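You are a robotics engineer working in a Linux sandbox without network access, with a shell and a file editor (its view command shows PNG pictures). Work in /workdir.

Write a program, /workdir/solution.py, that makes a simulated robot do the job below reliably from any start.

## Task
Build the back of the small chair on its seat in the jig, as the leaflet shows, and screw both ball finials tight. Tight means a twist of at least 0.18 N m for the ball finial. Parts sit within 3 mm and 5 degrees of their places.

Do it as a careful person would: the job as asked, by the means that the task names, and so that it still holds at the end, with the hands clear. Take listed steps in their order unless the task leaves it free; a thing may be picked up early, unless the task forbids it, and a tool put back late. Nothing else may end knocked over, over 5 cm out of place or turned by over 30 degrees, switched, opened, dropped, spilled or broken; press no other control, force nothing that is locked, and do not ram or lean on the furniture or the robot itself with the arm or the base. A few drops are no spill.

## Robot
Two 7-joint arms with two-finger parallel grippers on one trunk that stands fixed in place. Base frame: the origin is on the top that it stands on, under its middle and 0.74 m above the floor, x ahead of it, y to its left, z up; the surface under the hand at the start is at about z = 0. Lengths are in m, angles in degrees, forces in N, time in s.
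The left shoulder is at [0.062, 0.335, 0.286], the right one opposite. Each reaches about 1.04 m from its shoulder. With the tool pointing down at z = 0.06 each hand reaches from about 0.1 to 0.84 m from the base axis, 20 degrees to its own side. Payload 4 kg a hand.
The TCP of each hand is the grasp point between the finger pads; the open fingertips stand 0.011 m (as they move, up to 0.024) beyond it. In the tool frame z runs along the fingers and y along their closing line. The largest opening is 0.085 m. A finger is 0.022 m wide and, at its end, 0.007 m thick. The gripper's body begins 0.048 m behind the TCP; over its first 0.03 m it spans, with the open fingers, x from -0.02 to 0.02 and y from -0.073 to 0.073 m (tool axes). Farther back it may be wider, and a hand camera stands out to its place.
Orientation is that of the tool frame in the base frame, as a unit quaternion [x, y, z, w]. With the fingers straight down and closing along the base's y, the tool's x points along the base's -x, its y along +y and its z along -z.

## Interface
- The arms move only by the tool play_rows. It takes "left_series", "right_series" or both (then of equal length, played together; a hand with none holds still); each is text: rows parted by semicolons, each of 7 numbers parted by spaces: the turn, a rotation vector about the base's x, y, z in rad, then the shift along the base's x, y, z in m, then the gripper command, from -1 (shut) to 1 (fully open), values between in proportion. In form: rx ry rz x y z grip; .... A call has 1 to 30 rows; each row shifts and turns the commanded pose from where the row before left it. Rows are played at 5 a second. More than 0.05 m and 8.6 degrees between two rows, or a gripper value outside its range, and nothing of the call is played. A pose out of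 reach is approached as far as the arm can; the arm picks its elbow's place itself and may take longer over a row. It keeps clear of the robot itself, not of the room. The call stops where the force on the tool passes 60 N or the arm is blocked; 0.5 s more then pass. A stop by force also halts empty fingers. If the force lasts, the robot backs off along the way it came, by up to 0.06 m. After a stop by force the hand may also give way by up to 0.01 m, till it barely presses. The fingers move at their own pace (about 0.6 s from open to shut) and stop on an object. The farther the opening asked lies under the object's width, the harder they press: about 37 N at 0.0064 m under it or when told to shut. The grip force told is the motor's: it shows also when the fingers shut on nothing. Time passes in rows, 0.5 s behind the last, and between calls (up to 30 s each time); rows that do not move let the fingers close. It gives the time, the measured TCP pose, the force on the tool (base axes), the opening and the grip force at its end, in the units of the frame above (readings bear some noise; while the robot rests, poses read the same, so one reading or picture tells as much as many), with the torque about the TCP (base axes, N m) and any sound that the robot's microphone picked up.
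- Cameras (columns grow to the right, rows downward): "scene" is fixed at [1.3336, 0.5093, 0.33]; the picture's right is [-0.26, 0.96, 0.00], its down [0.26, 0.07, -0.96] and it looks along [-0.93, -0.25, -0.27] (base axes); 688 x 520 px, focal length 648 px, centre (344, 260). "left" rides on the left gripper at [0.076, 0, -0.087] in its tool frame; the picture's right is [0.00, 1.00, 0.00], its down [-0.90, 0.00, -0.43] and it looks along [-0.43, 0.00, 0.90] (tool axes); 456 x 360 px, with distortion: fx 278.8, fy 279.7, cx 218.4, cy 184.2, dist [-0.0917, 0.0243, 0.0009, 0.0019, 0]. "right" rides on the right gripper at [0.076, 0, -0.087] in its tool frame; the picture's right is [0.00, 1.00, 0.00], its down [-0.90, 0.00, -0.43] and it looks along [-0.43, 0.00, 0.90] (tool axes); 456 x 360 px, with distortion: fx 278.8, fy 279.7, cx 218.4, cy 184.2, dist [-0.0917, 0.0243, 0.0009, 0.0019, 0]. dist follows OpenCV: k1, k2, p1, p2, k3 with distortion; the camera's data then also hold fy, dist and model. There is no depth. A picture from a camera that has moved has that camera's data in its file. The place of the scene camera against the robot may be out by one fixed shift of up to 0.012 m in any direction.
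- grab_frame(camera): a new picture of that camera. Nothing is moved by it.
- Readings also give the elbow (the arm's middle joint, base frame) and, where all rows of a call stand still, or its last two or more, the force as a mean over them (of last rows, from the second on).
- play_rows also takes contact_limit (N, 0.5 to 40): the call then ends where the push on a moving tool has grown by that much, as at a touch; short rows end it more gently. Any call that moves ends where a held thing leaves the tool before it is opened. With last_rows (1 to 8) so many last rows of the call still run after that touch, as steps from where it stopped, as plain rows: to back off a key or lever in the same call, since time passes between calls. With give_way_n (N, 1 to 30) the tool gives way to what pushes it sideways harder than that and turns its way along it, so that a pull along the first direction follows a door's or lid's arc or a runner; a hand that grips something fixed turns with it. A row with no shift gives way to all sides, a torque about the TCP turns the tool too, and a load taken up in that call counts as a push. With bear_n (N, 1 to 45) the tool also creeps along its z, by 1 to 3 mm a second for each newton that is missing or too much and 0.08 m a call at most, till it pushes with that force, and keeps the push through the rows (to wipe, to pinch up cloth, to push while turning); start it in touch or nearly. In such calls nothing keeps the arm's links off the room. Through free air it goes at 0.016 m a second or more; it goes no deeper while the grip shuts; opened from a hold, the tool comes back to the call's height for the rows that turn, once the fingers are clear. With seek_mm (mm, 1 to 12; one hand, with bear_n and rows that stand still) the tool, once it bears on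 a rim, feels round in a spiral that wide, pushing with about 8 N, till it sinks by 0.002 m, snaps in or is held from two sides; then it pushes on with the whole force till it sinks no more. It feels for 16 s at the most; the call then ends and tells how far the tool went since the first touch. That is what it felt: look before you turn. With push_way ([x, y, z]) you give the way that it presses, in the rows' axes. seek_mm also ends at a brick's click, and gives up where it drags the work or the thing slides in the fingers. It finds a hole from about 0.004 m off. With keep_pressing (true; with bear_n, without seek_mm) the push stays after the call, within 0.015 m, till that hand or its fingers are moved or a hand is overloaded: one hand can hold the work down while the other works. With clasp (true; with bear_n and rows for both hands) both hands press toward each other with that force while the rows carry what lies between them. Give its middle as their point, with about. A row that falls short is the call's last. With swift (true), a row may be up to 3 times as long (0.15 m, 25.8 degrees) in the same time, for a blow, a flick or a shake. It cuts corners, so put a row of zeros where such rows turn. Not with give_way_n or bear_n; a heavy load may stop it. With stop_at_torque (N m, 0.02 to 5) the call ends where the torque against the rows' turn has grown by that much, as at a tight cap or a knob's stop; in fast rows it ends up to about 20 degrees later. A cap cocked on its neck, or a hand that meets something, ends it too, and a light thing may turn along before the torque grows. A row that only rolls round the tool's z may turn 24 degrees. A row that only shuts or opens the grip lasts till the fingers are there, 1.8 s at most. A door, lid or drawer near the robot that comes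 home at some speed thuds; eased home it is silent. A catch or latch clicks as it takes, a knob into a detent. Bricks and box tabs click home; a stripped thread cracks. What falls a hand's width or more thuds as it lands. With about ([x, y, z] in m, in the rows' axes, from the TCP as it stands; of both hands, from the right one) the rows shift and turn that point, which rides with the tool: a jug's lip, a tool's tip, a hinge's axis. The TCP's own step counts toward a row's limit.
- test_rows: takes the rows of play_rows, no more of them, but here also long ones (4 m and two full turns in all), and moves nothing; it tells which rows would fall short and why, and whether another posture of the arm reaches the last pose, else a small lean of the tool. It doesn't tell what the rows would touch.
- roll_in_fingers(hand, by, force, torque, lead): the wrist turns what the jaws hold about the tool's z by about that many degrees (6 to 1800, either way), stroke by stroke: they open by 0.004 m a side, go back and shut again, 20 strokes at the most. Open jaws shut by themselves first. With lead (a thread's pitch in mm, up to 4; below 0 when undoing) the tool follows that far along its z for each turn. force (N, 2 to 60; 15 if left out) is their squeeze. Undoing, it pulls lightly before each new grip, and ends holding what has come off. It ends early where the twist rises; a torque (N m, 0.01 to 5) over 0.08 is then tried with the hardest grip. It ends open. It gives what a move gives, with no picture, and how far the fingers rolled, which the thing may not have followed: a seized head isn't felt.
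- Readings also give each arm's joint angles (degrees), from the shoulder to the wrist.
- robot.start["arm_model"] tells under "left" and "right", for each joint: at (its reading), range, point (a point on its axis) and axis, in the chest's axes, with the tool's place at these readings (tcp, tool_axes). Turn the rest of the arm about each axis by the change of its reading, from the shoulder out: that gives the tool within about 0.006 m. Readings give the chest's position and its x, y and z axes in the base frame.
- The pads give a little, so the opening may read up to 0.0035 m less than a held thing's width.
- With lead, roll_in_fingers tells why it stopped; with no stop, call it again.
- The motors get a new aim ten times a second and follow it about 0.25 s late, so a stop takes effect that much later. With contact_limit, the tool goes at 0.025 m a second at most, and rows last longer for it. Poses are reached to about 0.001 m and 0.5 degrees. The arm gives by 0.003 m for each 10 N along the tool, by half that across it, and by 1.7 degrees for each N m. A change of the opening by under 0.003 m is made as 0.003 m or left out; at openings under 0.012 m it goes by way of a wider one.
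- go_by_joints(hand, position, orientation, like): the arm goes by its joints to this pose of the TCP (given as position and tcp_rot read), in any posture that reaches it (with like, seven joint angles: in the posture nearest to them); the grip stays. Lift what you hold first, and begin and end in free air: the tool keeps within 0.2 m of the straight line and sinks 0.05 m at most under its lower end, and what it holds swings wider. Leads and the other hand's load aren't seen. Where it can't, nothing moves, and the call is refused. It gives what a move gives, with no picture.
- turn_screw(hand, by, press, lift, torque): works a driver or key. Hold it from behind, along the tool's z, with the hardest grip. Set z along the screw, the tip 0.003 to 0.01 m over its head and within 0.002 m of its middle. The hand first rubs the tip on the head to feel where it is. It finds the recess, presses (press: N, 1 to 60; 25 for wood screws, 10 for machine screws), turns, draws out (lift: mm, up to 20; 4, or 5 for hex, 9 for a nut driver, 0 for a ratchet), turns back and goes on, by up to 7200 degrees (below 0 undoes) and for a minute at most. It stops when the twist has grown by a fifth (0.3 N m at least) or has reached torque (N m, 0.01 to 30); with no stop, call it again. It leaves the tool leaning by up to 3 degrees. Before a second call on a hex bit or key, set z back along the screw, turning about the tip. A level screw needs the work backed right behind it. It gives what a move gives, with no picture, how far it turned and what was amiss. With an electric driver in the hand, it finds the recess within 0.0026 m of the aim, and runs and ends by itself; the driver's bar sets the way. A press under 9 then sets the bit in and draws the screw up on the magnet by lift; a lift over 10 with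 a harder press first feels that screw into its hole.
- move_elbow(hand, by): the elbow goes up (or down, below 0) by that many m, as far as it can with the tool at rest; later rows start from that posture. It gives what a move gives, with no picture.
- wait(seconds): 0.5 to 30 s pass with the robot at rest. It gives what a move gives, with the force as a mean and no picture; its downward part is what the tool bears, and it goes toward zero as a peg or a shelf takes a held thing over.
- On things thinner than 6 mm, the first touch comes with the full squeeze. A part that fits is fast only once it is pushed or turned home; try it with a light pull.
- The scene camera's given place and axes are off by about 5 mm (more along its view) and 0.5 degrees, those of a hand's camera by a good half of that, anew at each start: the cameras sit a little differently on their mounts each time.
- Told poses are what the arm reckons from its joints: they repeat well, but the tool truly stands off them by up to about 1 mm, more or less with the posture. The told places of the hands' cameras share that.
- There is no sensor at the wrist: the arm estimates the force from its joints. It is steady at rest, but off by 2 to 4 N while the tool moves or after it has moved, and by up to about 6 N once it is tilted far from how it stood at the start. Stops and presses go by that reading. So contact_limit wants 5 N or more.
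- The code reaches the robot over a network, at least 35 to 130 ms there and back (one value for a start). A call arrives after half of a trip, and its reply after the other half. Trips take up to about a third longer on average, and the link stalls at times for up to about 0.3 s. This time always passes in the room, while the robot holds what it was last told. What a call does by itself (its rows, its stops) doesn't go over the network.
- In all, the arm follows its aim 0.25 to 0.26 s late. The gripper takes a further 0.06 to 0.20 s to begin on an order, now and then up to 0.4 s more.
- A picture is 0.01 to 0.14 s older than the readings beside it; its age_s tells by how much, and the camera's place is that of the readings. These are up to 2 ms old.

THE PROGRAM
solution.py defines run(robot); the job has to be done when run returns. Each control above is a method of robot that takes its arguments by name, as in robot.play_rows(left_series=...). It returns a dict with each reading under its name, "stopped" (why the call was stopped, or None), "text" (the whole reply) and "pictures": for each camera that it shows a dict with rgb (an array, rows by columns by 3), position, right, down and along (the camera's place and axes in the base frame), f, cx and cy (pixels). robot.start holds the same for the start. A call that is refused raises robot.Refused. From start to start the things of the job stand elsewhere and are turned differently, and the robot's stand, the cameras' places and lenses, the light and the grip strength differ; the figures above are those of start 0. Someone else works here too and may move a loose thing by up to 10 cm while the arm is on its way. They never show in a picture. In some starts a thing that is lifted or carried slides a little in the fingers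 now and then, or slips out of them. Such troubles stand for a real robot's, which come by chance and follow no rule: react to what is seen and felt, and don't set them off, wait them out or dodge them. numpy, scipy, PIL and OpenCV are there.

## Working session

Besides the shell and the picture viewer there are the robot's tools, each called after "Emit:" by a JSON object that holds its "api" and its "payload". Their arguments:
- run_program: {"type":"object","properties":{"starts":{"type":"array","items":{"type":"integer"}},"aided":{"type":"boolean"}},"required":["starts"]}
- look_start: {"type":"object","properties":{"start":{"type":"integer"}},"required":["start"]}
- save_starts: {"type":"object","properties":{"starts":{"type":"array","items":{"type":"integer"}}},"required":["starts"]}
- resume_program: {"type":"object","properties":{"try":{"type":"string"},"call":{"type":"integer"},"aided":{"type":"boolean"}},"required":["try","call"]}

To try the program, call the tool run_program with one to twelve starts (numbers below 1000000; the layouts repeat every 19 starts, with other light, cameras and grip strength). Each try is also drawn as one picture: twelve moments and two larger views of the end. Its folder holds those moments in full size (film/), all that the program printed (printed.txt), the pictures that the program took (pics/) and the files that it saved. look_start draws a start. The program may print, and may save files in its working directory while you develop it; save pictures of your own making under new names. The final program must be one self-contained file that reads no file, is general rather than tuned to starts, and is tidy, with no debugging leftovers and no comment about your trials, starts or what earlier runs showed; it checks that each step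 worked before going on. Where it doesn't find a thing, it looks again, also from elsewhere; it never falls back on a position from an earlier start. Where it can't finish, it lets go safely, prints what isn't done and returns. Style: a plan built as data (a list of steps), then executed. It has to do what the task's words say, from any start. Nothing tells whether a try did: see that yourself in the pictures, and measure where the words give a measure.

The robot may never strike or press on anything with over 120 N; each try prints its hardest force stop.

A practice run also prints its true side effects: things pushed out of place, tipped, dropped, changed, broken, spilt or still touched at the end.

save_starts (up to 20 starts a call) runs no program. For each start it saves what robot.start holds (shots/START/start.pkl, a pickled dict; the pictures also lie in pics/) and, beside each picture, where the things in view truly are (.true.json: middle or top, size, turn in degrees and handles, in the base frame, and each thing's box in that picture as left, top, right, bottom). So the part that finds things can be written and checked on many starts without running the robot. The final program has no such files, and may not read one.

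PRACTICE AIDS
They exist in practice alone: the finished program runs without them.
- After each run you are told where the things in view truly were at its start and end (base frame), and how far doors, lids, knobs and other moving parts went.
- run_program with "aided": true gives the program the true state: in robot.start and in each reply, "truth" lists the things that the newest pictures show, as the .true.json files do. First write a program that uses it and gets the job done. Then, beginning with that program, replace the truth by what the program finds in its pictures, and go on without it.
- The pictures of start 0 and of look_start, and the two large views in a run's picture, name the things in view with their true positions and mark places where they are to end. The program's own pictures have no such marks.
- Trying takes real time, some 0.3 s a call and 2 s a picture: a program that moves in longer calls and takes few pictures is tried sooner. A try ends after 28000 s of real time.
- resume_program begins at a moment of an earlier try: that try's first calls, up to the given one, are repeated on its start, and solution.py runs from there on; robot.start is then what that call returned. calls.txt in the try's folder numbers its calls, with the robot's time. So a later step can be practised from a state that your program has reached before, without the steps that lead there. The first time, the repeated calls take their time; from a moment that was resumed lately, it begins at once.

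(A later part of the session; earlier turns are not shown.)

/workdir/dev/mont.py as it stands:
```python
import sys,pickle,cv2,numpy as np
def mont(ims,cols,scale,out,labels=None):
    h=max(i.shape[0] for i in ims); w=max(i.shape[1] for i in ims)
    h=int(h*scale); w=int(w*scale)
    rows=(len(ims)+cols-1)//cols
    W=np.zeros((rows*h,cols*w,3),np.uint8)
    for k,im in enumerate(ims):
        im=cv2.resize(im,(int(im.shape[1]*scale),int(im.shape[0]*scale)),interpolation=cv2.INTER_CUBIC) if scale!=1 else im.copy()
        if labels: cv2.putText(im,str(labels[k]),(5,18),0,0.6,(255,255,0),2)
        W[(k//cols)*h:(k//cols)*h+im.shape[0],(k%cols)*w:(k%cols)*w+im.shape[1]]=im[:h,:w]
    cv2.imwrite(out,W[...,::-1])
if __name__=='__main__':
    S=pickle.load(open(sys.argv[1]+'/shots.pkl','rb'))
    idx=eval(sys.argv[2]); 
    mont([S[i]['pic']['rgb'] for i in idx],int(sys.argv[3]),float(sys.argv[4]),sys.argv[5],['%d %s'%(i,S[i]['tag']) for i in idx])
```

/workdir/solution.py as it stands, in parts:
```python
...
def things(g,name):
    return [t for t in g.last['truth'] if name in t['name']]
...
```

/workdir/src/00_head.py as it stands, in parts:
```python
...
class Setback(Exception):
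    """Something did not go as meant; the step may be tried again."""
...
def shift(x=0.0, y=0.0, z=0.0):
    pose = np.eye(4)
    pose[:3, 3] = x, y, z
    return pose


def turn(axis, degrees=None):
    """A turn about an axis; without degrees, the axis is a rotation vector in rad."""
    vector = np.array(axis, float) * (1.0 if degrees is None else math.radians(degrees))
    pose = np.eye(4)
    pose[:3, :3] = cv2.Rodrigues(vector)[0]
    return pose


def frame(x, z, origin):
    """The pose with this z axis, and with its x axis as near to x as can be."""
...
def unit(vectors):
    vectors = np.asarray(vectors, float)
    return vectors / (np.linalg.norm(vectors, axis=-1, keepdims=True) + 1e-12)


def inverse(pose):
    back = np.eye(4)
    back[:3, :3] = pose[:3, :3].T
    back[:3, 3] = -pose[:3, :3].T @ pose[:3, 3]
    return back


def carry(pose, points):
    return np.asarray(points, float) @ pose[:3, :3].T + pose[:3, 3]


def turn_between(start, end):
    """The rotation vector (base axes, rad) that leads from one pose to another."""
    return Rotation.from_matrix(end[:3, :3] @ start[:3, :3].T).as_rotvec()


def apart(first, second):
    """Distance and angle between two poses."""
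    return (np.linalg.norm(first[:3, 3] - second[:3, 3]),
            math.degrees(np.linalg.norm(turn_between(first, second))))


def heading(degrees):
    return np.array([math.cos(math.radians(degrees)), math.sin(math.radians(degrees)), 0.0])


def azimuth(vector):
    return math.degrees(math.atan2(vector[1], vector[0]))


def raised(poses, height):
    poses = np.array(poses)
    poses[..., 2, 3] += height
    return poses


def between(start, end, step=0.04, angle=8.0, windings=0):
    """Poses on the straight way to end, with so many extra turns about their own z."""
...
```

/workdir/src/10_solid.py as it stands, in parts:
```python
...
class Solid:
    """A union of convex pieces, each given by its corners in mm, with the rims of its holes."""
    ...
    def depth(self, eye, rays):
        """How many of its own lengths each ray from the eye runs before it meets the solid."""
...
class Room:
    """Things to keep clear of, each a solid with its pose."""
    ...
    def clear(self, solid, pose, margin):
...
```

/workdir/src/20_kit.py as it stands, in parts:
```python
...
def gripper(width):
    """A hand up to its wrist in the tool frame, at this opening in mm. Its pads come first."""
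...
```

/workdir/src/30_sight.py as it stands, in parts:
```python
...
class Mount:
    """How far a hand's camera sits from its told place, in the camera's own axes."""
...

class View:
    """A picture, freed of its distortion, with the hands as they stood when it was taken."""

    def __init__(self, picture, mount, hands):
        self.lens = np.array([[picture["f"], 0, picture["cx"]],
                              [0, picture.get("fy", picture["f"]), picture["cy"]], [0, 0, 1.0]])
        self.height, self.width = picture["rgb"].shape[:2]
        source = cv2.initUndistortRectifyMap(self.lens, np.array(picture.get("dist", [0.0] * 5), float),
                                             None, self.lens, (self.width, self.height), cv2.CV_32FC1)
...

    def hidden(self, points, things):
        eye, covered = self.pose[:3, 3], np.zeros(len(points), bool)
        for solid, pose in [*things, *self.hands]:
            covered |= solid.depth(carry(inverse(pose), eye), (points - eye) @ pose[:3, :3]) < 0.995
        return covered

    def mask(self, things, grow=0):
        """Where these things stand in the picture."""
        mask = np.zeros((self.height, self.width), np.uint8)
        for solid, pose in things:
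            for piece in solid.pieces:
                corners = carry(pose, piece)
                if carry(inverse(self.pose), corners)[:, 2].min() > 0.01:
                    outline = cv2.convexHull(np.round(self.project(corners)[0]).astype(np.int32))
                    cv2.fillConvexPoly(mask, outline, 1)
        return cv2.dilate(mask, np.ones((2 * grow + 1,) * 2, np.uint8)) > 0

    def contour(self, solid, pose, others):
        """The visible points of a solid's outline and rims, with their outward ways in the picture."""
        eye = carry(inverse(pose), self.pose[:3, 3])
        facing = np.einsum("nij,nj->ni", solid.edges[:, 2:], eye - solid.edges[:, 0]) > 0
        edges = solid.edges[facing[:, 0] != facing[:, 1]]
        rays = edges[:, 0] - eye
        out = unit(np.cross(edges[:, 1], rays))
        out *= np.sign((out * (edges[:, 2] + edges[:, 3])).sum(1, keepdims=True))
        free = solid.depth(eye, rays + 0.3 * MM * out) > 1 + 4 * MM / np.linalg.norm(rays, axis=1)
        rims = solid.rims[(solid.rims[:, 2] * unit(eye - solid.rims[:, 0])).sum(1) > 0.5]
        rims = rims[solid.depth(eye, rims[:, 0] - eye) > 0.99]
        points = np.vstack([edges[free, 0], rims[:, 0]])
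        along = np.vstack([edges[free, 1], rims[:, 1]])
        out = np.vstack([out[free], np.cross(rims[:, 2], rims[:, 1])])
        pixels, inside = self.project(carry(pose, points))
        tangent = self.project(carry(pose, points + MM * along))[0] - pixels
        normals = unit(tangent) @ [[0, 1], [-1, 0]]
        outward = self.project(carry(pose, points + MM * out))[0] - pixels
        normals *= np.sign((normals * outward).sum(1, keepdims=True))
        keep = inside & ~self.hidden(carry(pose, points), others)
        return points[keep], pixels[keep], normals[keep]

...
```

```bash
cd /workdir && python3 -c "import numpy,scipy,cv2,sys;print(numpy.__version__,scipy.__version__,cv2.__version__,sys.version)" && cat > src/40_hand.py <<'EOF'
# ---------------------------------------------------------------------------------- hands

OPEN = 85
CAMERA = frame(Y, (-0.43, 0, 0.90), (0.076, 0, -0.087))  # in the tool frame


class Hand:
    """An arm with its gripper and its camera. Openings are in mm."""

    def __init__(self, robot, readings, side):
        self.robot, self.readings, self.side = robot, readings, side
        model = robot.start["arm_model"][side]
        _, shoulder, _, elbow, _, wrist, _ = np.array(model["point"])
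        self.shoulder = shoulder + robot.start["chest position"]
        self.upper, self.fore, self.length = np.linalg.norm(
            np.diff([shoulder, elbow, wrist, model["tcp"]], axis=0), axis=1)
        self.stretch = self.upper + self.fore - 0.008
        self.senses = np.sign([model["axis"][0][2], np.dot(model["axis"][6], model["tool_axes"][2])])
        self.aim, self.opening = self.pose, OPEN
        self.mount = Mount()
        self.load = None

    def read(self, name):
        return np.array(self.readings[f"{self.side}_{name}"], float)

    @property
    def pose(self):
        return shift(*self.read("position")) @ turn(Rotation.from_quat(self.read("tcp_rot")).as_rotvec())

    @property
    def width(self):
        return float(self.read("width")) / MM

    @property
    def solid(self):
        return gripper(round(self.width))

    def wrist(self, poses):
        return poses[..., :3, 3] - self.length * poses[..., :3, 2] - self.shoulder

    def wrist_angles(self, poses):
        """With the elbow up: how far the forearm is rolled, the wrist bent and the tool twisted."""
        wrist = self.wrist(poses)
        span = np.linalg.norm(wrist, axis=-1, keepdims=True)
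        side = unit(np.cross(Z, wrist))
        ahead = np.minimum((self.upper ** 2 - self.fore ** 2 + span ** 2) / (2 * span), self.upper)
        elbow = ahead * unit(wrist) + np.sqrt(self.upper ** 2 - ahead ** 2) * np.cross(unit(wrist), side)
        forearm = unit(wrist - elbow)
        hinge = unit(np.cross(forearm, poses[..., :3, 2]))
        return np.degrees([np.arccos(np.clip((hinge * side).sum(-1), -1, 1)),
                           np.arccos(np.clip((forearm * poses[..., :3, 2]).sum(-1), -1, 1)),
                           np.arctan2(-(hinge * poses[..., :3, 0]).sum(-1), -(hinge * poses[..., :3, 1]).sum(-1))])

    def ease(self, poses):
        """How far inside its limits the arm is at these poses, in degrees or mm; below 0 out of reach."""
        wrist = self.wrist(poses)
        span, out = np.linalg.norm(wrist, axis=-1), np.linalg.norm(wrist[..., :2], axis=-1)
        roll, bend, twist = self.wrist_angles(poses)
        return np.min([(self.stretch - span) / MM, (span - 0.26) / MM, (out - 0.14) / MM,
                       130 - roll, 112 - bend, bend - 12, 168 - np.abs(twist)], axis=0)

    def lifted(self, pose, level):
        """The pose at this height, or as near under it as the arm reaches."""
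        wrist = self.wrist(pose)
        spare = math.sqrt(max(self.stretch ** 2 - wrist[:2] @ wrist[:2], 0)) - wrist[2]
        return raised(pose, min(level - pose[2, 3], spare))

    def unwound(self, path):
        """Whether the last joint stays in its range on this way."""
        twists = np.degrees(np.unwrap(np.radians(self.wrist_angles(np.array([self.aim, *path]))[2])))
        twists += 360 * round((self.senses[1] * self.read("joint angles")[6] - twists[0]) / 360)
        return np.abs(twists).max() < max(174, abs(twists[0]) + 5) and abs(twists[-1]) < 180

    def series(self, poses):
        rows = [(*turn_between(start, end), *(end - start)[:3, 3], 2 * self.opening / OPEN - 1)
                for start, end in zip([self.aim, *poses], poses)]
        return {f"{self.side}_series": "; ".join(" ".join(f"{v:.6f}" for v in row) for row in rows)}

    def reaches(self, path):
        sparse = path[::-math.ceil(len(path) / 30)][::-1]
        return f"{self.side} hand would fall short" not in self.robot.test_rows(**self.series(sparse))

    def call(self, control, **arguments):
        reply = getattr(self.robot, control)(**arguments)
        self.readings.update(reply)
        return reply

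    def agree(self):
        """Bring the reckoned aim as near to the measured pose as the arm follows it."""
        pose = self.pose
        aim = turn(np.clip(turn_between(pose, self.aim), -0.007, 0.007)) @ pose
        aim[:3, 3] = np.clip(self.aim[:3, 3], pose[:3, 3] - 0.8 * MM, pose[:3, 3] + 0.8 * MM)
        self.aim = aim

    def play(self, poses, **options):
        """Go through these poses, one a row. Tells why the robot stopped, if it did."""
        stopped = None
        for first in range(0, len(poses), 30):
            stopped = self.call("play_rows", **self.series(poses[first:first + 30]), **options)["stopped"]
            self.aim = poses[first:first + 30][-1]
            if stopped:
                break
        self.agree()
        if self.load and self.width < 3:
            part = self.load
            part.leave(part.pose, sure=False)
            raise Setback(f"the {part.kind.name} slipped out of the fingers")
        return stopped

    def follow(self, path):
        stopped = self.play(path)
        distance, angle = apart(self.pose, path[-1])
        if stopped or distance > 5 * MM or angle > 3:
            raise Setback(f"the {self.side} hand did not arrive: {stopped or 'out of reach'}")

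    def move(self, goal, step=0.04):
        self.follow(between(self.aim, goal, step))

    def feel(self, goal, force, step=0.005):
        """Go gently toward the goal. Tells whether something was met on the way."""
        return bool(self.play(between(self.aim, goal, step), contact_limit=force))

    def settle(self, goal, point):
        """Work off what is left of the miss at a point of the tool; the arm takes whole mm."""
        for attempt in range(4):
            spin = turn_between(self.pose, goal)
            spin *= (np.abs(spin) > 0.006) * (attempt == 0)
            miss = carry(goal, point) - carry(self.pose, point)
            step = np.round(miss / (1.15 * MM)) * MM * (not spin.any())
            if not (spin.any() or step.any()):
                break
            aim = turn(spin) @ self.aim
            aim[:3, 3] = self.aim[:3, 3] + step
            self.play(between(self.aim, aim))

    def jaws(self, opening):
        if opening != self.opening:
            self.opening = opening
            self.call("play_rows", **self.series([self.aim]))

    def jump(self, goal):
        """Go by the joints, to the posture with the elbow up."""
        like = [self.senses[0] * azimuth(self.wrist(goal)), 25, 0, 80, 0, 70,
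                float(self.senses[1] * self.wrist_angles(goal)[2])]
        self.call("go_by_joints", hand=self.side, position=goal[:3, 3].tolist(), like=like,
                  orientation=Rotation.from_matrix(goal[:3, :3]).as_quat().tolist())
        self.aim = goal
        self.agree()

    def passes(self, room, poses, margin, sag=0.0):
        """Whether the hand, and its load even if that has slid down by sag, stay clear of the room."""
        return all(room.clear(self.solid, pose, margin) and (not self.load or not sag or all(
            room.clear(self.load.kind.solid, raised(pose @ self.load.local, -drop), margin)
            for drop in (0, sag))) for pose in poses)

    def ways(self, goal, room):
        """Free ways to the goal, the lowest first: straight up, across and straight down."""
        start = self.aim
        for level in np.arange(min(start[2, 3], goal[2, 3]), 0.7, 0.03):
            up, down = (self.lifted(end, level) if level > end[2, 3] else end for end in (start, goal))
            for windings in (0, 1, -1):
                across = [self.lifted(pose, max(level, pose[2, 3]))
                          for pose in between(up, down, 0.02, 5.0, windings)]
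                if self.unwound(across) and self.passes(room, [up, *across], 12 * MM, 25 * MM):
                    last = across[1::2] + [down]
                    path = [pose for leg in zip([up, *last], last) for pose in between(*leg, 0.045, 8.4)]
                    yield [*between(start, up), up, *path, down, *between(down, goal)]

    def travel(self, goal, room):
        for way in itertools.islice(self.ways(goal, room), 3):
            if self.reaches(way):
                return self.follow(way)
        high = self.lifted(goal, 0.55)
        self.move(self.lifted(self.aim, 0.55))
        self.jump(high)
        return self.move(goal)

    def viewpoint(self, points, distance, room, things, earlier):
        """A pose from which the camera sees these points well, and not as the earlier views did."""
        middle, best = points.mean(0), (-np.inf, None)
        sight = unit((-0.26, 0, 0.97))
        for bearing, tilt in itertools.product(range(0, 360, 30), (20, 0, -20, -45, -65)):
            pose = turn(Z, bearing) @ turn(Y, 180 - tilt)
            pose[:3, 3] = middle - pose[:3, :3] @ (CAMERA[:3, 3] + distance * sight)
            if self.ease(pose) < 3 or not self.passes(room, [pose], 25 * MM):
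                continue
            eye = pose @ CAMERA
            seen = carry(inverse(eye), points)
            across, down = (seen[:, :2] / seen[:, 2:]).T
            shown = (abs(across) < 0.72) & (down > -0.6) & ((down < 0.14) | (abs(across) < 0.25))
            shown &= ~covered(eye[:3, 3], points, things)
            fresh = min([np.linalg.norm(unit(middle - eye[:3, 3]) - unit(middle - view.pose[:3, 3]))
                         for view in earlier] + [0.9])
            score = 2 * shown.mean() + fresh - apart(self.aim, pose)[1] / 900 - abs(tilt) / 400
            best = max(best, (score, pose), key=lambda option: option[0])
        if best[1] is None:
            raise Setback("there is no place to look from")
        return best[1]


EOF
python3 - <<'EOF'
s=open('/workdir/src/30_sight.py').read()
a=s.index('    def hidden('); b=s.index('    def mask(')
s=s[:a]+s[b:]
s=s.replace('class View:','''def covered(eye, points, things):
    """Which points are hidden from the eye by these things."""
    hidden = np.zeros(len(points), bool)
    for solid, pose in things:
        hidden |= solid.depth(carry(inverse(pose), eye), (points - eye) @ pose[:3, :3]) < 0.995
    return hidden


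class View:''')
s=s.replace("keep = inside & ~self.hidden(carry(pose, points), others)","keep = inside & ~covered(self.pose[:3, 3], carry(pose, points), [*others, *self.hands])")
open('/workdir/src/30_sight.py','w').write(s)
EOF
cat > dev/hook.py <<'EOF'

# ---- dev hooks
import pickle, time
np.set_printoptions(precision=2, suppress=True, linewidth=220)
SHOTS=[]
class Spy:
    def __init__(s,robot):
        s.robot=robot; s.start=robot.start; s.Refused=robot.Refused; s.last=dict(robot.start); s.n=0; s.truth=robot.start.get('truth')
    def __getattr__(s,name):
        def f(**k):
            out=getattr(s.robot,name)(**k); s.n+=1
            if name=='grab_frame':
                SHOTS.append(dict(pic=out['pictures'][k['camera']],cam=k['camera'],tag=str(s.n),truth=out.get('truth'),read={a:b for a,b in s.last.items() if a not in('pictures','text','truth','arm_model')}))
            elif name=='test_rows':
                if 'every row' not in out['text']: print('   [%d] test_rows:'%s.n,out['text'][:300].replace('\n',' | '))
            else:
                s.last.update(out)
                if name!='play_rows': print('   [%d] %s'%(s.n,name),{a:b for a,b in k.items() if a not in ('position','orientation')},out['text'].split('\nt:')[0][:200].replace('\n',' | '))
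            if out.get('truth'): s.truth=out['truth']
            return out
        return f
def save_shots(): pickle.dump(SHOTS,open('shots.pkl','wb'))
EOF
cat > dev/e12.py <<'EOF'
def run(robot):
    robot=Spy(robot); readings=dict(robot.start)
    L,R=Hand(robot,readings,'left'),Hand(robot,readings,'right')
    fixed=[(TABLE,shift()),(MAST,shift()),(Solid([box((-2000,2000),(-2000,2000),(0,270))],spacing=4000),shift())]
    def st(h): print(robot.n,readings['t'],h.side,h.read('joint angles'),h.read('elbow'),h.wrist_angles(h.pose),h.ease(h.pose))
    st(L); st(R)
    R.travel(shift(0.4,-0.45,0.4)@turn(Z,160)@turn(Y,180),Room(fixed+[(L.solid,L.pose)])); st(R)
    room=Room(fixed+[(R.solid,R.pose)])
    for az in range(60,-91,-21):
        eye=frame(heading(az),-Z,np.r_[L.shoulder[:2],0.55]+0.5*heading(az))
        L.travel(eye@inverse(CAMERA),room); st(L)
        robot.grab_frame(camera='left')
    save_shots()
EOF
cat src/[0-4]*.py dev/hook.py dev/e12.py > solution.py; python3 -c "
import time;t=time.time()
exec(open('solution.py').read());print(time.time()-t)"
```

```text
2.3.5 1.16.1 4.12.0 3.13.15 (main, Aug  5 2026, 12:25:43) [GCC 15.3.0]
0.645803689956665
```

Emit:
{"api": "run_program", "payload": {"starts": [0], "aided": true}}

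```text
start 0: the program ran to its end; ended at 34 s after 27 calls; force stops 0; side effects: none; picture: runs/018_start0/film.png
truly, at the start (base frame, m): chair post middle [0.12, -0.049, 0.123], turned 45.0 degrees; chair post middle [0.17, 0.0, 0.123], turned 45.0 degrees; lower back rail middle [0.611, 0.271, 0.01], turned -44.0 degrees; turned spindle middle [0.144, -0.117, 0.084], turned 45.0 degrees; turned spindle middle [0.175, -0.086, 0.084], turned 45.0 degrees; turned spindle middle [0.206, -0.055, 0.084], turned 45.0 degrees; turned spindle middle [0.238, -0.024, 0.084], turned 45.0 degrees; vase splat middle [0.24, -0.12, 0.084], turned 45.0 degrees; arched crest rail middle [0.699, 0.371, 0.023], turned -67.0 degrees; ball finial middle [0.853, 0.418, 0.013], turned -98.0 degrees; ball finial middle [0.391, 0.351, 0.013], turned 32.0 degrees; leaflet middle [0.41, 0.599, 0.133], turned 39.0 degrees; small chair seat middle [0.431, 0.134, 0.025], turned 45.0 degrees
truly, at the end (base frame, m): chair post middle [0.12, -0.049, 0.123], turned 45.0 degrees; chair post middle [0.17, 0.0, 0.123], turned 45.0 degrees; lower back rail middle [0.611, 0.271, 0.01], turned -44.0 degrees; turned spindle middle [0.144, -0.117, 0.084], turned 45.0 degrees; turned spindle middle [0.175, -0.086, 0.084], turned 45.0 degrees; turned spindle middle [0.206, -0.055, 0.084], turned 45.0 degrees; turned spindle middle [0.238, -0.024, 0.084], turned 45.0 degrees; vase splat middle [0.24, -0.12, 0.084], turned 45.0 degrees; arched crest rail middle [0.699, 0.371, 0.023], turned -67.0 degrees; ball finial middle [0.853, 0.418, 0.013], turned -98.0 degrees; ball finial middle [0.391, 0.351, 0.013], turned 32.0 degrees
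0 0.0 left [  25.8   20.1   55.1   94.   -17.    74.8 -147.8] [0.2  0.27 0.68] [   0.     71.96 -166.71] 1.291341208272513
0 0.0 right [ 39.5  18.8  -5.7  87.8   2.   73.4 134.7] [ 0.17 -0.25  0.68] [   0.     73.44 -135.7 ] 32.30049376307818
3 10.3 right [ 7.7  6.3 32.2 83.5 -3.7 91.2  4.5] [ 0.11 -0.33  0.7 ] [ 0.36 90.9   0.3 ] 21.100672412183812
5 13.9 left [-23.1  36.4  50.8  44.2  -2.3 107.7 -83.8] [0.29 0.44 0.62] [  25.7   110.26 -100.44] 1.744311003946649
8 16.7 left [ -3.2  35.2  46.4  44.9   0.7 107.1 -85.5] [0.3  0.35 0.63] [  25.67  109.89 -100.8 ] 2.1117686661346085
11 19.6 left [ 15.9  34.4  41.3  44.9   3.7 107.2 -86.8] [0.29 0.27 0.63] [  25.71  110.25 -100.44] 1.7537586387993116
14 22.4 left [ 35.2  33.3  36.   45.5   7.  106.8 -88.9] [0.26 0.2  0.64] [  25.8   110.05 -100.67] 1.9485769554406573
17 25.3 left [ 55.   32.6  32.3  45.9   9.  106.9 -90.2] [0.2  0.15 0.64] [  25.71  110.16 -100.66] 1.8356148330947946
20 28.1 left [ 73.9  31.6  26.3  46.6  12.5 106.8 -92.4] [0.13 0.12 0.64] [  25.81  110.03 -100.66] 1.9710543075411096
23 31.0 left [ 92.4  31.2  19.8  46.4  15.9 107.5 -94.5] [0.06 0.11 0.65] [  25.96  110.35 -100.56] 1.6523573634325999
26 33.8 left [110.7  30.8  13.1  46.7  19.4 107.9 -96.8] [-0.01  0.13  0.65] [  25.95  110.   -100.54] 2.000947638803069
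```

```bash
cd /workdir && python3 dev/mont.py runs/018_start0 "range(8)" 4 0.75 /tmp/m.png
```

```text
(no output)
```

View /tmp/m.png

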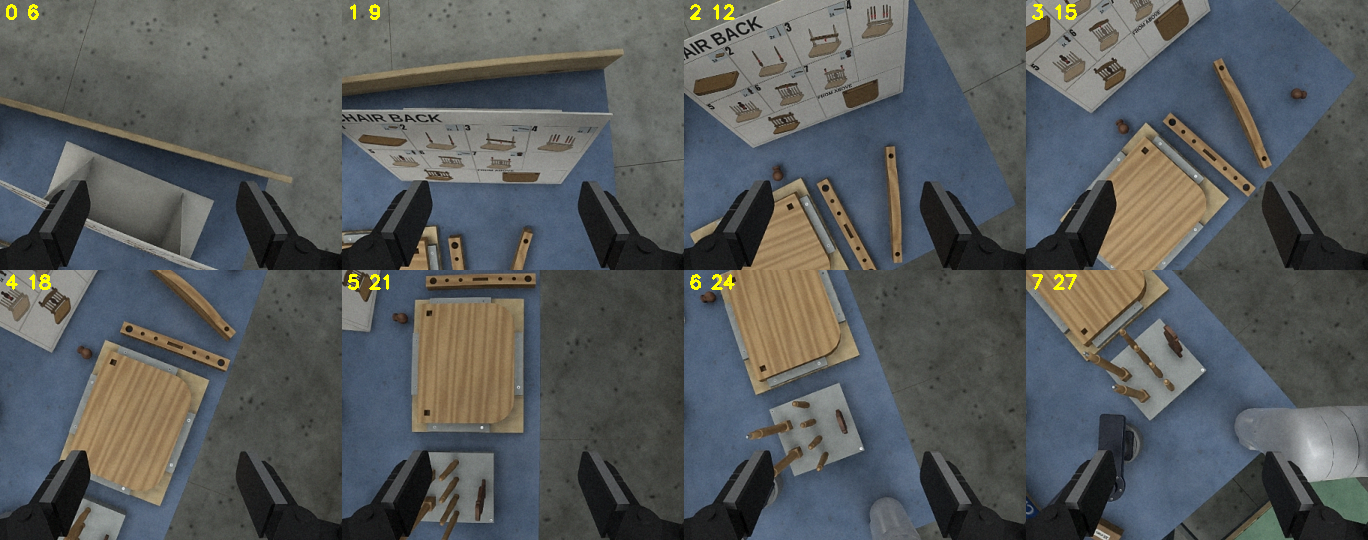

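```bash
cd /workdir && sed -i 's/range(60,-91,-21)/range(38,-91,-21)/; s/    def st(h): print.*/    def st(h): pass/' dev/e12.py && cat src/[0-4]*.py dev/hook.py dev/e12.py > solution.py && python3 - <<'EOF'
import pickle,cv2,numpy as np
S=pickle.load(open('runs/018_start0/shots.pkl','rb'))
a=cv2.resize(S[7]['pic']['rgb'],None,fx=1.44,fy=1.44)[:518]
b=cv2.imread('start0/pics/000_scene.png')[...,::-1][:518]
im=np.hstack([a,b]); im=(255*(im/255.)**0.7).astype(np.uint8)
cv2.imwrite('/tmp/m.png',im[...,::-1])
EOF
```

```text
(no output)
```

View /tmp/m.png

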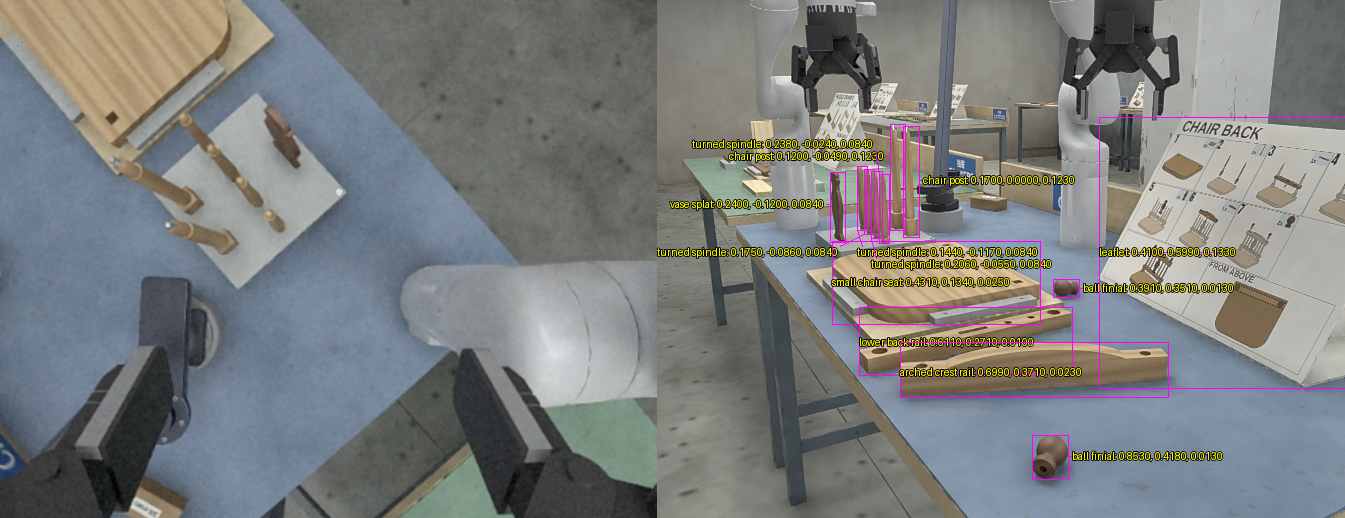

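Emit:
{"api": "run_program", "payload": {"starts": [4,6,9,11,12,17,18], "aided": true}}

```text
start 4: the program ran to its end; ended at 32 s after 24 calls; force stops 0; side effects: none; picture: runs/019_start4/film.png
truly, at the start (base frame, m): chair post middle [0.12, -0.05, 0.123], turned 45.0 degrees; chair post middle [0.17, 0.0, 0.123], turned 45.0 degrees; lower back rail middle [0.564, 0.385, 0.01], turned 151.0 degrees; turned spindle middle [0.144, -0.117, 0.084], turned 45.0 degrees; turned spindle middle [0.175, -0.086, 0.084], turned 45.0 degrees; turned spindle middle [0.206, -0.055, 0.084], turned 45.0 degrees; turned spindle middle [0.238, -0.024, 0.084], turned 45.0 degrees; vase splat middle [0.24, -0.12, 0.084], turned 45.0 degrees; arched crest rail middle [0.823, 0.374, 0.023], turned -137.0 degrees; ball finial middle [0.694, 0.41, 0.013], turned 139.0 degrees; ball finial middle [0.547, 0.555, 0.013], turned -29.0 degrees; leaflet middle [0.347, 0.597, 0.133], turned 47.0 degrees; small chair seat middle [0.431, 0.134, 0.025], turned 45.0 degrees
truly, at the end (base frame, m): chair post middle [0.12, -0.05, 0.123], turned 45.0 degrees; chair post middle [0.17, 0.0, 0.123], turned 45.0 degrees; lower back rail middle [0.564, 0.385, 0.01], turned 151.0 degrees; turned spindle middle [0.144, -0.117, 0.084], turned 45.0 degrees; turned spindle middle [0.175, -0.086, 0.084], turned 45.0 degrees; turned spindle middle [0.206, -0.055, 0.084], turned 45.0 degrees; turned spindle middle [0.238, -0.024, 0.084], turned 45.0 degrees; vase splat middle [0.24, -0.12, 0.084], turned 45.0 degrees; arched crest rail middle [0.823, 0.374, 0.023], turned -137.0 degrees; ball finial middle [0.694, 0.41, 0.013], turned 139.0 degrees; ball finial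 middle [0.547, 0.555, 0.013], turned -29.0 degrees

start 6: the program ran to its end; ended at 30 s after 24 calls; force stops 0; side effects: none; picture: runs/019_start6/film.png
truly, at the start (base frame, m): chair post middle [0.12, -0.05, 0.123], turned 45.0 degrees; chair post middle [0.17, 0.0, 0.123], turned 45.0 degrees; lower back rail middle [0.583, 0.301, 0.01], turned -39.0 degrees; turned spindle middle [0.144, -0.117, 0.084], turned 45.0 degrees; turned spindle middle [0.175, -0.086, 0.084], turned 45.0 degrees; turned spindle middle [0.206, -0.055, 0.084], turned 45.0 degrees; turned spindle middle [0.238, -0.024, 0.084], turned 45.0 degrees; vase splat middle [0.24, -0.12, 0.084], turned 45.0 degrees; arched crest rail middle [0.757, 0.534, 0.023], turned 96.0 degrees; ball finial middle [0.755, 0.326, 0.013], turned -62.0 degrees; ball finial middle [0.615, 0.385, 0.013], turned -18.0 degrees; leaflet middle [0.486, 0.645, 0.133], turned 47.0 degrees; small chair seat middle [0.431, 0.134, 0.025], turned 45.0 degrees
truly, at the end (base frame, m): chair post middle [0.12, -0.05, 0.123], turned 45.0 degrees; chair post middle [0.17, 0.0, 0.123], turned 45.0 degrees; lower back rail middle [0.583, 0.301, 0.01], turned -39.0 degrees; turned spindle middle [0.144, -0.117, 0.084], turned 45.0 degrees; turned spindle middle [0.175, -0.086, 0.084], turned 45.0 degrees; turned spindle middle [0.206, -0.055, 0.084], turned 45.0 degrees; turned spindle middle [0.238, -0.024, 0.084], turned 45.0 degrees; vase splat middle [0.24, -0.12, 0.084], turned 45.0 degrees; arched crest rail middle [0.757, 0.534, 0.023], turned 96.0 degrees; ball finial middle [0.755, 0.326, 0.013], turned -62.0 degrees; ball finial middle [0.615, 0.385, 0.013], turned -18.0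 degrees

start 9: the program ran to its end; ended at 31 s after 24 calls; force stops 0; side effects: none; picture: runs/019_start9/film.png
truly, at the start (base frame, m): chair post middle [0.049, -0.12, 0.123], turned 45.0 degrees; chair post middle [0.099, -0.071, 0.123], turned 45.0 degrees; lower back rail middle [0.498, 0.256, 0.01], turned 134.0 degrees; turned spindle middle [0.073, -0.188, 0.084], turned 45.0 degrees; turned spindle middle [0.105, -0.157, 0.084], turned 45.0 degrees; turned spindle middle [0.136, -0.126, 0.084], turned 45.0 degrees; turned spindle middle [0.167, -0.095, 0.084], turned 45.0 degrees; vase splat middle [0.17, -0.191, 0.084], turned 45.0 degrees; arched crest rail middle [0.715, 0.328, 0.023], turned -158.0 degrees; ball finial middle [0.581, 0.351, 0.013], turned 143.0 degrees; ball finial middle [0.514, 0.45, 0.013], turned -177.0 degrees; leaflet middle [0.323, 0.537, 0.133], turned 47.0 degrees; small chair seat middle [0.361, 0.064, 0.025], turned 45.0 degrees
truly, at the end (base frame, m): chair post middle [0.049, -0.12, 0.123], turned 45.0 degrees; chair post middle [0.099, -0.071, 0.123], turned 45.0 degrees; lower back rail middle [0.498, 0.256, 0.01], turned 134.0 degrees; turned spindle middle [0.073, -0.188, 0.084], turned 45.0 degrees; turned spindle middle [0.105, -0.157, 0.084], turned 45.0 degrees; turned spindle middle [0.136, -0.126, 0.084], turned 45.0 degrees; turned spindle middle [0.167, -0.095, 0.084], turned 45.0 degrees; vase splat middle [0.17, -0.191, 0.084], turned 45.0 degrees; arched crest rail middle [0.715, 0.328, 0.023], turned -158.0 degrees; ball finial middle [0.581, 0.351, 0.013], turned 143.0 degrees; ball finial middle [0.514, 0.45, 0.013], turned -177.0 degrees

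start 11: the program crashed; ended at 30 s after 15 calls; force stops 0; side effects: none; picture: runs/019_start11/film.png
truly, at the start (base frame, m): chair post middle [0.12, -0.05, 0.123], turned 45.0 degrees; chair post middle [0.17, 0.0, 0.123], turned 45.0 degrees; lower back rail middle [0.583, 0.304, 0.01], turned 130.0 degrees; turned spindle middle [0.144, -0.117, 0.084], turned 45.0 degrees; turned spindle middle [0.175, -0.086, 0.084], turned 45.0 degrees; turned spindle middle [0.206, -0.055, 0.084], turned 45.0 degrees; turned spindle middle [0.238, -0.024, 0.084], turned 45.0 degrees; vase splat middle [0.24, -0.12, 0.084], turned 45.0 degrees; arched crest rail middle [0.644, 0.36, 0.023], turned 135.0 degrees; ball finial middle [0.737, 0.349, 0.013], turned 124.0 degrees; ball finial middle [0.43, 0.356, 0.013], turned -52.0 degrees; leaflet middle [0.371, 0.561, 0.133], turned 55.0 degrees; small chair seat middle [0.431, 0.134, 0.025], turned 45.0 degrees
truly, at the end (base frame, m): chair post middle [0.12, -0.05, 0.123], turned 45.0 degrees; chair post middle [0.17, 0.0, 0.123], turned 45.0 degrees; lower back rail middle [0.583, 0.304, 0.01], turned 130.0 degrees; turned spindle middle [0.144, -0.117, 0.084], turned 45.0 degrees; turned spindle middle [0.175, -0.086, 0.084], turned 45.0 degrees; turned spindle middle [0.206, -0.055, 0.084], turned 45.0 degrees; turned spindle middle [0.238, -0.024, 0.084], turned 45.0 degrees; vase splat middle [0.24, -0.12, 0.084], turned 45.0 degrees; arched crest rail middle [0.644, 0.36, 0.023], turned 135.0 degrees; ball finial middle [0.737, 0.349, 0.013], turned 124.0 degrees; ball finial middle [0.43, 0.356, 0.013], turned -52.0 degrees; leaflet middle [0.371, 0.561, 0.133], turned 55.0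 degrees
   [12] test_rows: left hand would fall short: row 7 (row 7: joint 1, 6 at its end (1 is at the shoulder); short by 0.038 m and 4.0 degrees; another posture of the arm reaches the last pose)
   [13] test_rows: left hand would fall short: row 4, 5, 6, 7 (row 4: joint 1, 6 at its end (1 is at the shoulder); short by 0.025 m and 3.0 degrees; another posture of the arm reaches the last pose)
   [14] test_rows: left hand would fall short: row 2, 5, 6, 7, 8 (row 2: joint 1, 6 at its end (1 is at the shoulder); short by 0.027 m and 0.0 degrees; another posture of the arm reaches the last pose)
Traceback (most recent call last):
  File "solution.py", line 708, in run
    L.travel(eye@inverse(CAMERA),room); st(L)
    ~~~~~~~~^^^^^^^^^^^^^^^^^^^^^^^^^^
  File "solution.py", line 649, in travel
    self.move(self.lifted(self.aim, 0.55))
    ~~~~~~~~~^^^^^^^^^^^^^^^^^^^^^^^^^^^^^
  File "solution.py", line 592, in move
    self.follow(between(self.aim, goal, step))
    ~~~~~~~~~~~^^^^^^^^^^^^^^^^^^^^^^^^^^^^^^^
  File "solution.py", line 589, in follow
    raise Setback(f"the {self.side} hand did not arrive: {stopped or 'out of reach'}")
<run_path>.Setback: the left hand did not arrive: out of reach

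start 12: the program ran to its end; ended at 31 s after 24 calls; force stops 0; side effects: none; picture: runs/019_start12/film.png
truly, at the start (base frame, m): chair post middle [0.12, -0.05, 0.123], turned 45.0 degrees; chair post middle [0.17, 0.0, 0.123], turned 45.0 degrees; lower back rail middle [0.787, 0.517, 0.01], turned 168.0 degrees; turned spindle middle [0.144, -0.117, 0.084], turned 45.0 degrees; turned spindle middle [0.175, -0.086, 0.084], turned 45.0 degrees; turned spindle middle [0.206, -0.055, 0.084], turned 45.0 degrees; turned spindle middle [0.238, -0.024, 0.084], turned 45.0 degrees; vase splat middle [0.24, -0.12, 0.084], turned 45.0 degrees; arched crest rail middle [0.638, 0.327, 0.023], turned 138.0 degrees; ball finial middle [0.649, 0.195, 0.013], turned -64.0 degrees; ball finial middle [0.65, 0.432, 0.013], turned 166.0 degrees; leaflet middle [0.419, 0.638, 0.133], turned 37.0 degrees; small chair seat middle [0.431, 0.134, 0.025], turned 45.0 degrees
truly, at the end (base frame, m): chair post middle [0.12, -0.05, 0.123], turned 45.0 degrees; chair post middle [0.17, 0.0, 0.123], turned 45.0 degrees; lower back rail middle [0.787, 0.517, 0.01], turned 168.0 degrees; turned spindle middle [0.144, -0.117, 0.084], turned 45.0 degrees; turned spindle middle [0.175, -0.086, 0.084], turned 45.0 degrees; turned spindle middle [0.206, -0.055, 0.084], turned 45.0 degrees; turned spindle middle [0.238, -0.024, 0.084], turned 45.0 degrees; vase splat middle [0.24, -0.12, 0.084], turned 45.0 degrees; arched crest rail middle [0.638, 0.327, 0.023], turned 138.0 degrees; ball finial middle [0.649, 0.195, 0.013], turned -64.0 degrees; ball finial middle [0.65, 0.432, 0.013], turned 166.0 degrees

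start 17: the program ran to its end; ended at 31 s after 24 calls; force stops 0; side effects: none; picture: runs/019_start17/film.png
truly, at the start (base frame, m): chair post middle [0.085, -0.085, 0.123], turned 45.0 degrees; chair post middle [0.134, -0.035, 0.123], turned 45.0 degrees; lower back rail middle [0.654, 0.347, 0.01], turned 126.0 degrees; turned spindle middle [0.109, -0.153, 0.084], turned 45.0 degrees; turned spindle middle [0.14, -0.122, 0.084], turned 45.0 degrees; turned spindle middle [0.171, -0.091, 0.084], turned 45.0 degrees; turned spindle middle [0.202, -0.059, 0.084], turned 45.0 degrees; vase splat middle [0.205, -0.156, 0.084], turned 45.0 degrees; arched crest rail middle [0.573, 0.289, 0.023], turned 143.0 degrees; ball finial middle [0.467, 0.297, 0.013], turned 52.0 degrees; ball finial middle [0.404, 0.361, 0.013], turned -94.0 degrees; leaflet middle [0.4, 0.615, 0.133], turned 43.0 degrees; small chair seat middle [0.396, 0.099, 0.025], turned 45.0 degrees
truly, at the end (base frame, m): chair post middle [0.085, -0.085, 0.123], turned 45.0 degrees; chair post middle [0.134, -0.035, 0.123], turned 45.0 degrees; lower back rail middle [0.654, 0.347, 0.01], turned 126.0 degrees; turned spindle middle [0.109, -0.153, 0.084], turned 45.0 degrees; turned spindle middle [0.14, -0.122, 0.084], turned 45.0 degrees; turned spindle middle [0.171, -0.091, 0.084], turned 45.0 degrees; turned spindle middle [0.202, -0.059, 0.084], turned 45.0 degrees; vase splat middle [0.205, -0.156, 0.084], turned 45.0 degrees; arched crest rail middle [0.573, 0.289, 0.023], turned 143.0 degrees; ball finial middle [0.467, 0.297, 0.013], turned 52.0 degrees; ball finial middle [0.404, 0.361, 0.013], turned -94.0 degrees

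start 18: the program ran to its end; ended at 43 s after 26 calls; force stops 0; side effects: none; picture: runs/019_start18/film.png
truly, at the start (base frame, m): chair post middle [0.12, -0.05, 0.123], turned 45.0 degrees; chair post middle [0.17, 0.0, 0.123], turned 45.0 degrees; lower back rail middle [0.599, 0.274, 0.01], turned 136.0 degrees; turned spindle middle [0.144, -0.117, 0.084], turned 45.0 degrees; turned spindle middle [0.175, -0.086, 0.084], turned 45.0 degrees; turned spindle middle [0.206, -0.055, 0.084], turned 45.0 degrees; turned spindle middle [0.238, -0.024, 0.084], turned 45.0 degrees; vase splat middle [0.24, -0.12, 0.084], turned 45.0 degrees; arched crest rail middle [0.636, 0.385, 0.023], turned -29.0 degrees; ball finial middle [0.84, 0.348, 0.013], turned -103.0 degrees; ball finial middle [0.774, 0.441, 0.013], turned -102.0 degrees; leaflet middle [0.395, 0.605, 0.133], turned 38.0 degrees; small chair seat middle [0.431, 0.134, 0.025], turned 45.0 degrees
truly, at the end (base frame, m): chair post middle [0.12, -0.05, 0.123], turned 45.0 degrees; chair post middle [0.17, 0.0, 0.123], turned 45.0 degrees; lower back rail middle [0.599, 0.274, 0.01], turned 136.0 degrees; turned spindle middle [0.144, -0.117, 0.084], turned 45.0 degrees; turned spindle middle [0.175, -0.086, 0.084], turned 45.0 degrees; turned spindle middle [0.206, -0.055, 0.084], turned 45.0 degrees; turned spindle middle [0.238, -0.024, 0.084], turned 45.0 degrees; vase splat middle [0.24, -0.12, 0.084], turned 45.0 degrees; arched crest rail middle [0.636, 0.385, 0.023], turned -29.0 degrees; ball finial middle [0.84, 0.348, 0.013], turned -103.0 degrees; ball finial middle [0.774, 0.441, 0.013], turned -102.0 degrees
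```

```bash
cd /workdir && python3 - <<'EOF'
import pickle,numpy as np
np.set_printoptions(precision=2,suppress=True,linewidth=200)
for i in range(19):
    s=pickle.load(open(f'shots/{i}/start.pkl','rb'))
    print(i,*[f"{np.array(s[h+'_position'])} {np.round(s[h+'_joint angles']).astype(int)} {s[h+'_elbow'][2]:.2f}" for h in('left','right')],s['chest position'][2])
for r in (11,18):
  S=pickle.load(open(f'runs/019_start{r}/shots.pkl','rb')) if r==18 else []
  for s in S: print(s['read']['left_joint angles'],s['read']['right_joint angles'])
EOF
cat runs/019_start11/calls.txt | cut -c1-150
```

```text
0 [0.46 0.43 0.29] [  26   20   55   94  -17   75 -148] 0.68 [ 0.38 -0.03  0.29] [ 40  19  -6  88   2  73 135] 0.68 0.2858
1 [0.43 0.33 0.33] [121 -41  77  95  40  94 136] 0.61 [ 0.38 -0.01  0.34] [ 47  19   2  77  -1  84 136] 0.68 0.2857
2 [0.35 0.3  0.34] [ 98 -21  69 104  19  85 148] 0.68 [ 0.38 -0.02  0.28] [ 43  20  -2  87   1  73 135] 0.68 0.2859
3 [0.47 0.45 0.3 ] [  11   18   38   88  -12   77 -152] 0.68 [ 0.38 -0.02  0.27] [ 42  20  -4  89   1  71 134] 0.68 0.2858
4 [0.43 0.46 0.27] [  23   18   56   99  -15   71 -143] 0.68 [0.38 0.03 0.35] [ 49  23   0  70   0  87 132] 0.67 0.2856
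5 [0.48 0.26 0.29] [-36  46 -91  88  46  92 127] 0.58 [ 0.44 -0.12  0.34] [  9  19 -27  80   9  83 144] 0.68 0.2859
6 [0.48 0.58 0.27] [ -16   27   24   81  -11   75 -140] 0.66 [ 0.38 -0.    0.3 ] [ 45  21  -1  83   0  76 134] 0.68 0.2859
7 [0.42 0.34 0.34] [118 -38  77  94  37  95 139] 0.62 [ 0.45 -0.08  0.29] [ 16  25 -26  81  11  77 138] 0.67 0.2859
8 [0.49 0.4  0.35] [  29   22   59   81  -19   87 -151] 0.67 [ 0.37 -0.04  0.28] [ 36  18  -9  90   3  73 135] 0.69 0.2859
9 [0.44 0.41 0.29] [  38   19   66   98  -18   75 -148] 0.68 [ 0.45 -0.08  0.29] [ 15  24 -26  82  10  76 138] 0.67 0.2857
10 [0.5  0.44 0.31] [  24   26   59   82  -22   84 -145] 0.66 [ 0.37 -0.04  0.32] [ 36  16  -8  85   2  79 135] 0.69 0.2856
11 [0.43 0.34 0.34] [119 -37  79  94  36  94 140] 0.62 [ 0.46 -0.04  0.36] [ 28  26 -14  64   6  91 139] 0.67 0.2857
12 [0.42 0.46 0.26] [  20   17   53  102  -15   68 -143] 0.69 [ 0.38 -0.03  0.34] [ 44  18   0  80   0  83 136] 0.69 0.2859
13 [0.48 0.46 0.27] [  20   25   56   90  -21   76 -142] 0.66 [ 0.38 -0.02  0.32] [ 43  19  -2  82   1  79 135] 0.68 0.2857
14 [0.37 0.47 0.36] [  -4    4   22   92   -1   84 -154] 0.71 [0.38 0.   0.26] [ 45  23  -1  88   0  70 134] 0.67 0.2857
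15 [0.43 0.33 0.32] [122 -43  76  96  41  94 134] 0.60 [ 0.38 -0.03  0.3 ] [ 40  18  -4  86   1  76 135] 0.69 0.2858
16 [0.54 0.42 0.31] [  25   34   65   77  -30   88 -143] 0.63 [ 0.45 -0.08  0.31] [ 19  23 -21  78   8  80 141] 0.67 0.2859
17 [0.51 0.41 0.27] [  14   24   37   86  -15   75 -156] 0.67 [ 0.38 -0.01  0.35] [ 47  19   2  76  -1  85 135] 0.68 0.2857
18 [0.46 0.35 0.26] [-51  37 -81  96  37  80 145] 0.62 [ 0.46 -0.07  0.29] [ 23  25 -16  79   7  77 140] 0.67 0.286
[-19.7, 31.4, 1.1, 45.7, 25.3, 109.1, -100.3] [-0.4, 6.0, 22.2, 83.8, -2.3, 90.7, 2.5]
[-1.5, 31.2, -5.6, 45.7, 28.7, 110.2, -102.2] [-0.4, 6.0, 22.2, 83.8, -2.3, 90.7, 2.5]
[16.7, 31.5, -12.2, 45.7, 31.9, 111.2, -104.1] [-0.4, 6.0, 22.2, 83.8, -2.3, 90.7, 2.5]
[36.3, 31.7, -16.1, 45.9, 33.9, 111.8, -105.1] [-0.4, 6.0, 22.2, 83.8, -2.3, 90.7, 2.5]
[54.9, 32.5, -22.7, 45.5, 37.4, 113.1, -107.1] [-0.4, 6.0, 22.2, 83.8, -2.3, 90.7, 2.5]
[73.9, 33.5, -28.6, 45.0, 40.8, 114.5, -109.1] [-0.4, 6.0, 22.2, 83.8, -2.3, 90.7, 2.5]
[94.1, 34.2, -31.3, 44.5, 42.4, 115.3, -109.5] [-0.4, 6.0, 22.2, 83.8, -2.3, 90.7, 2.5]
1 0.1 s test_rows
2 6.7 s play_rows
3 10.3 s play_rows
4 10.4 s test_rows
5 17.0 s play_rows
6 23.6 s play_rows
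7 25.6 s play_rows
8 25.7 s grab_frame
9 25.8 s test_rows
10 28.4 s play_rows
11 28.4 s grab_frame
12 28.5 s test_rows
13 28.6 s test_rows
14 28.7 s test_rows
15 30.1 s play_rows
```

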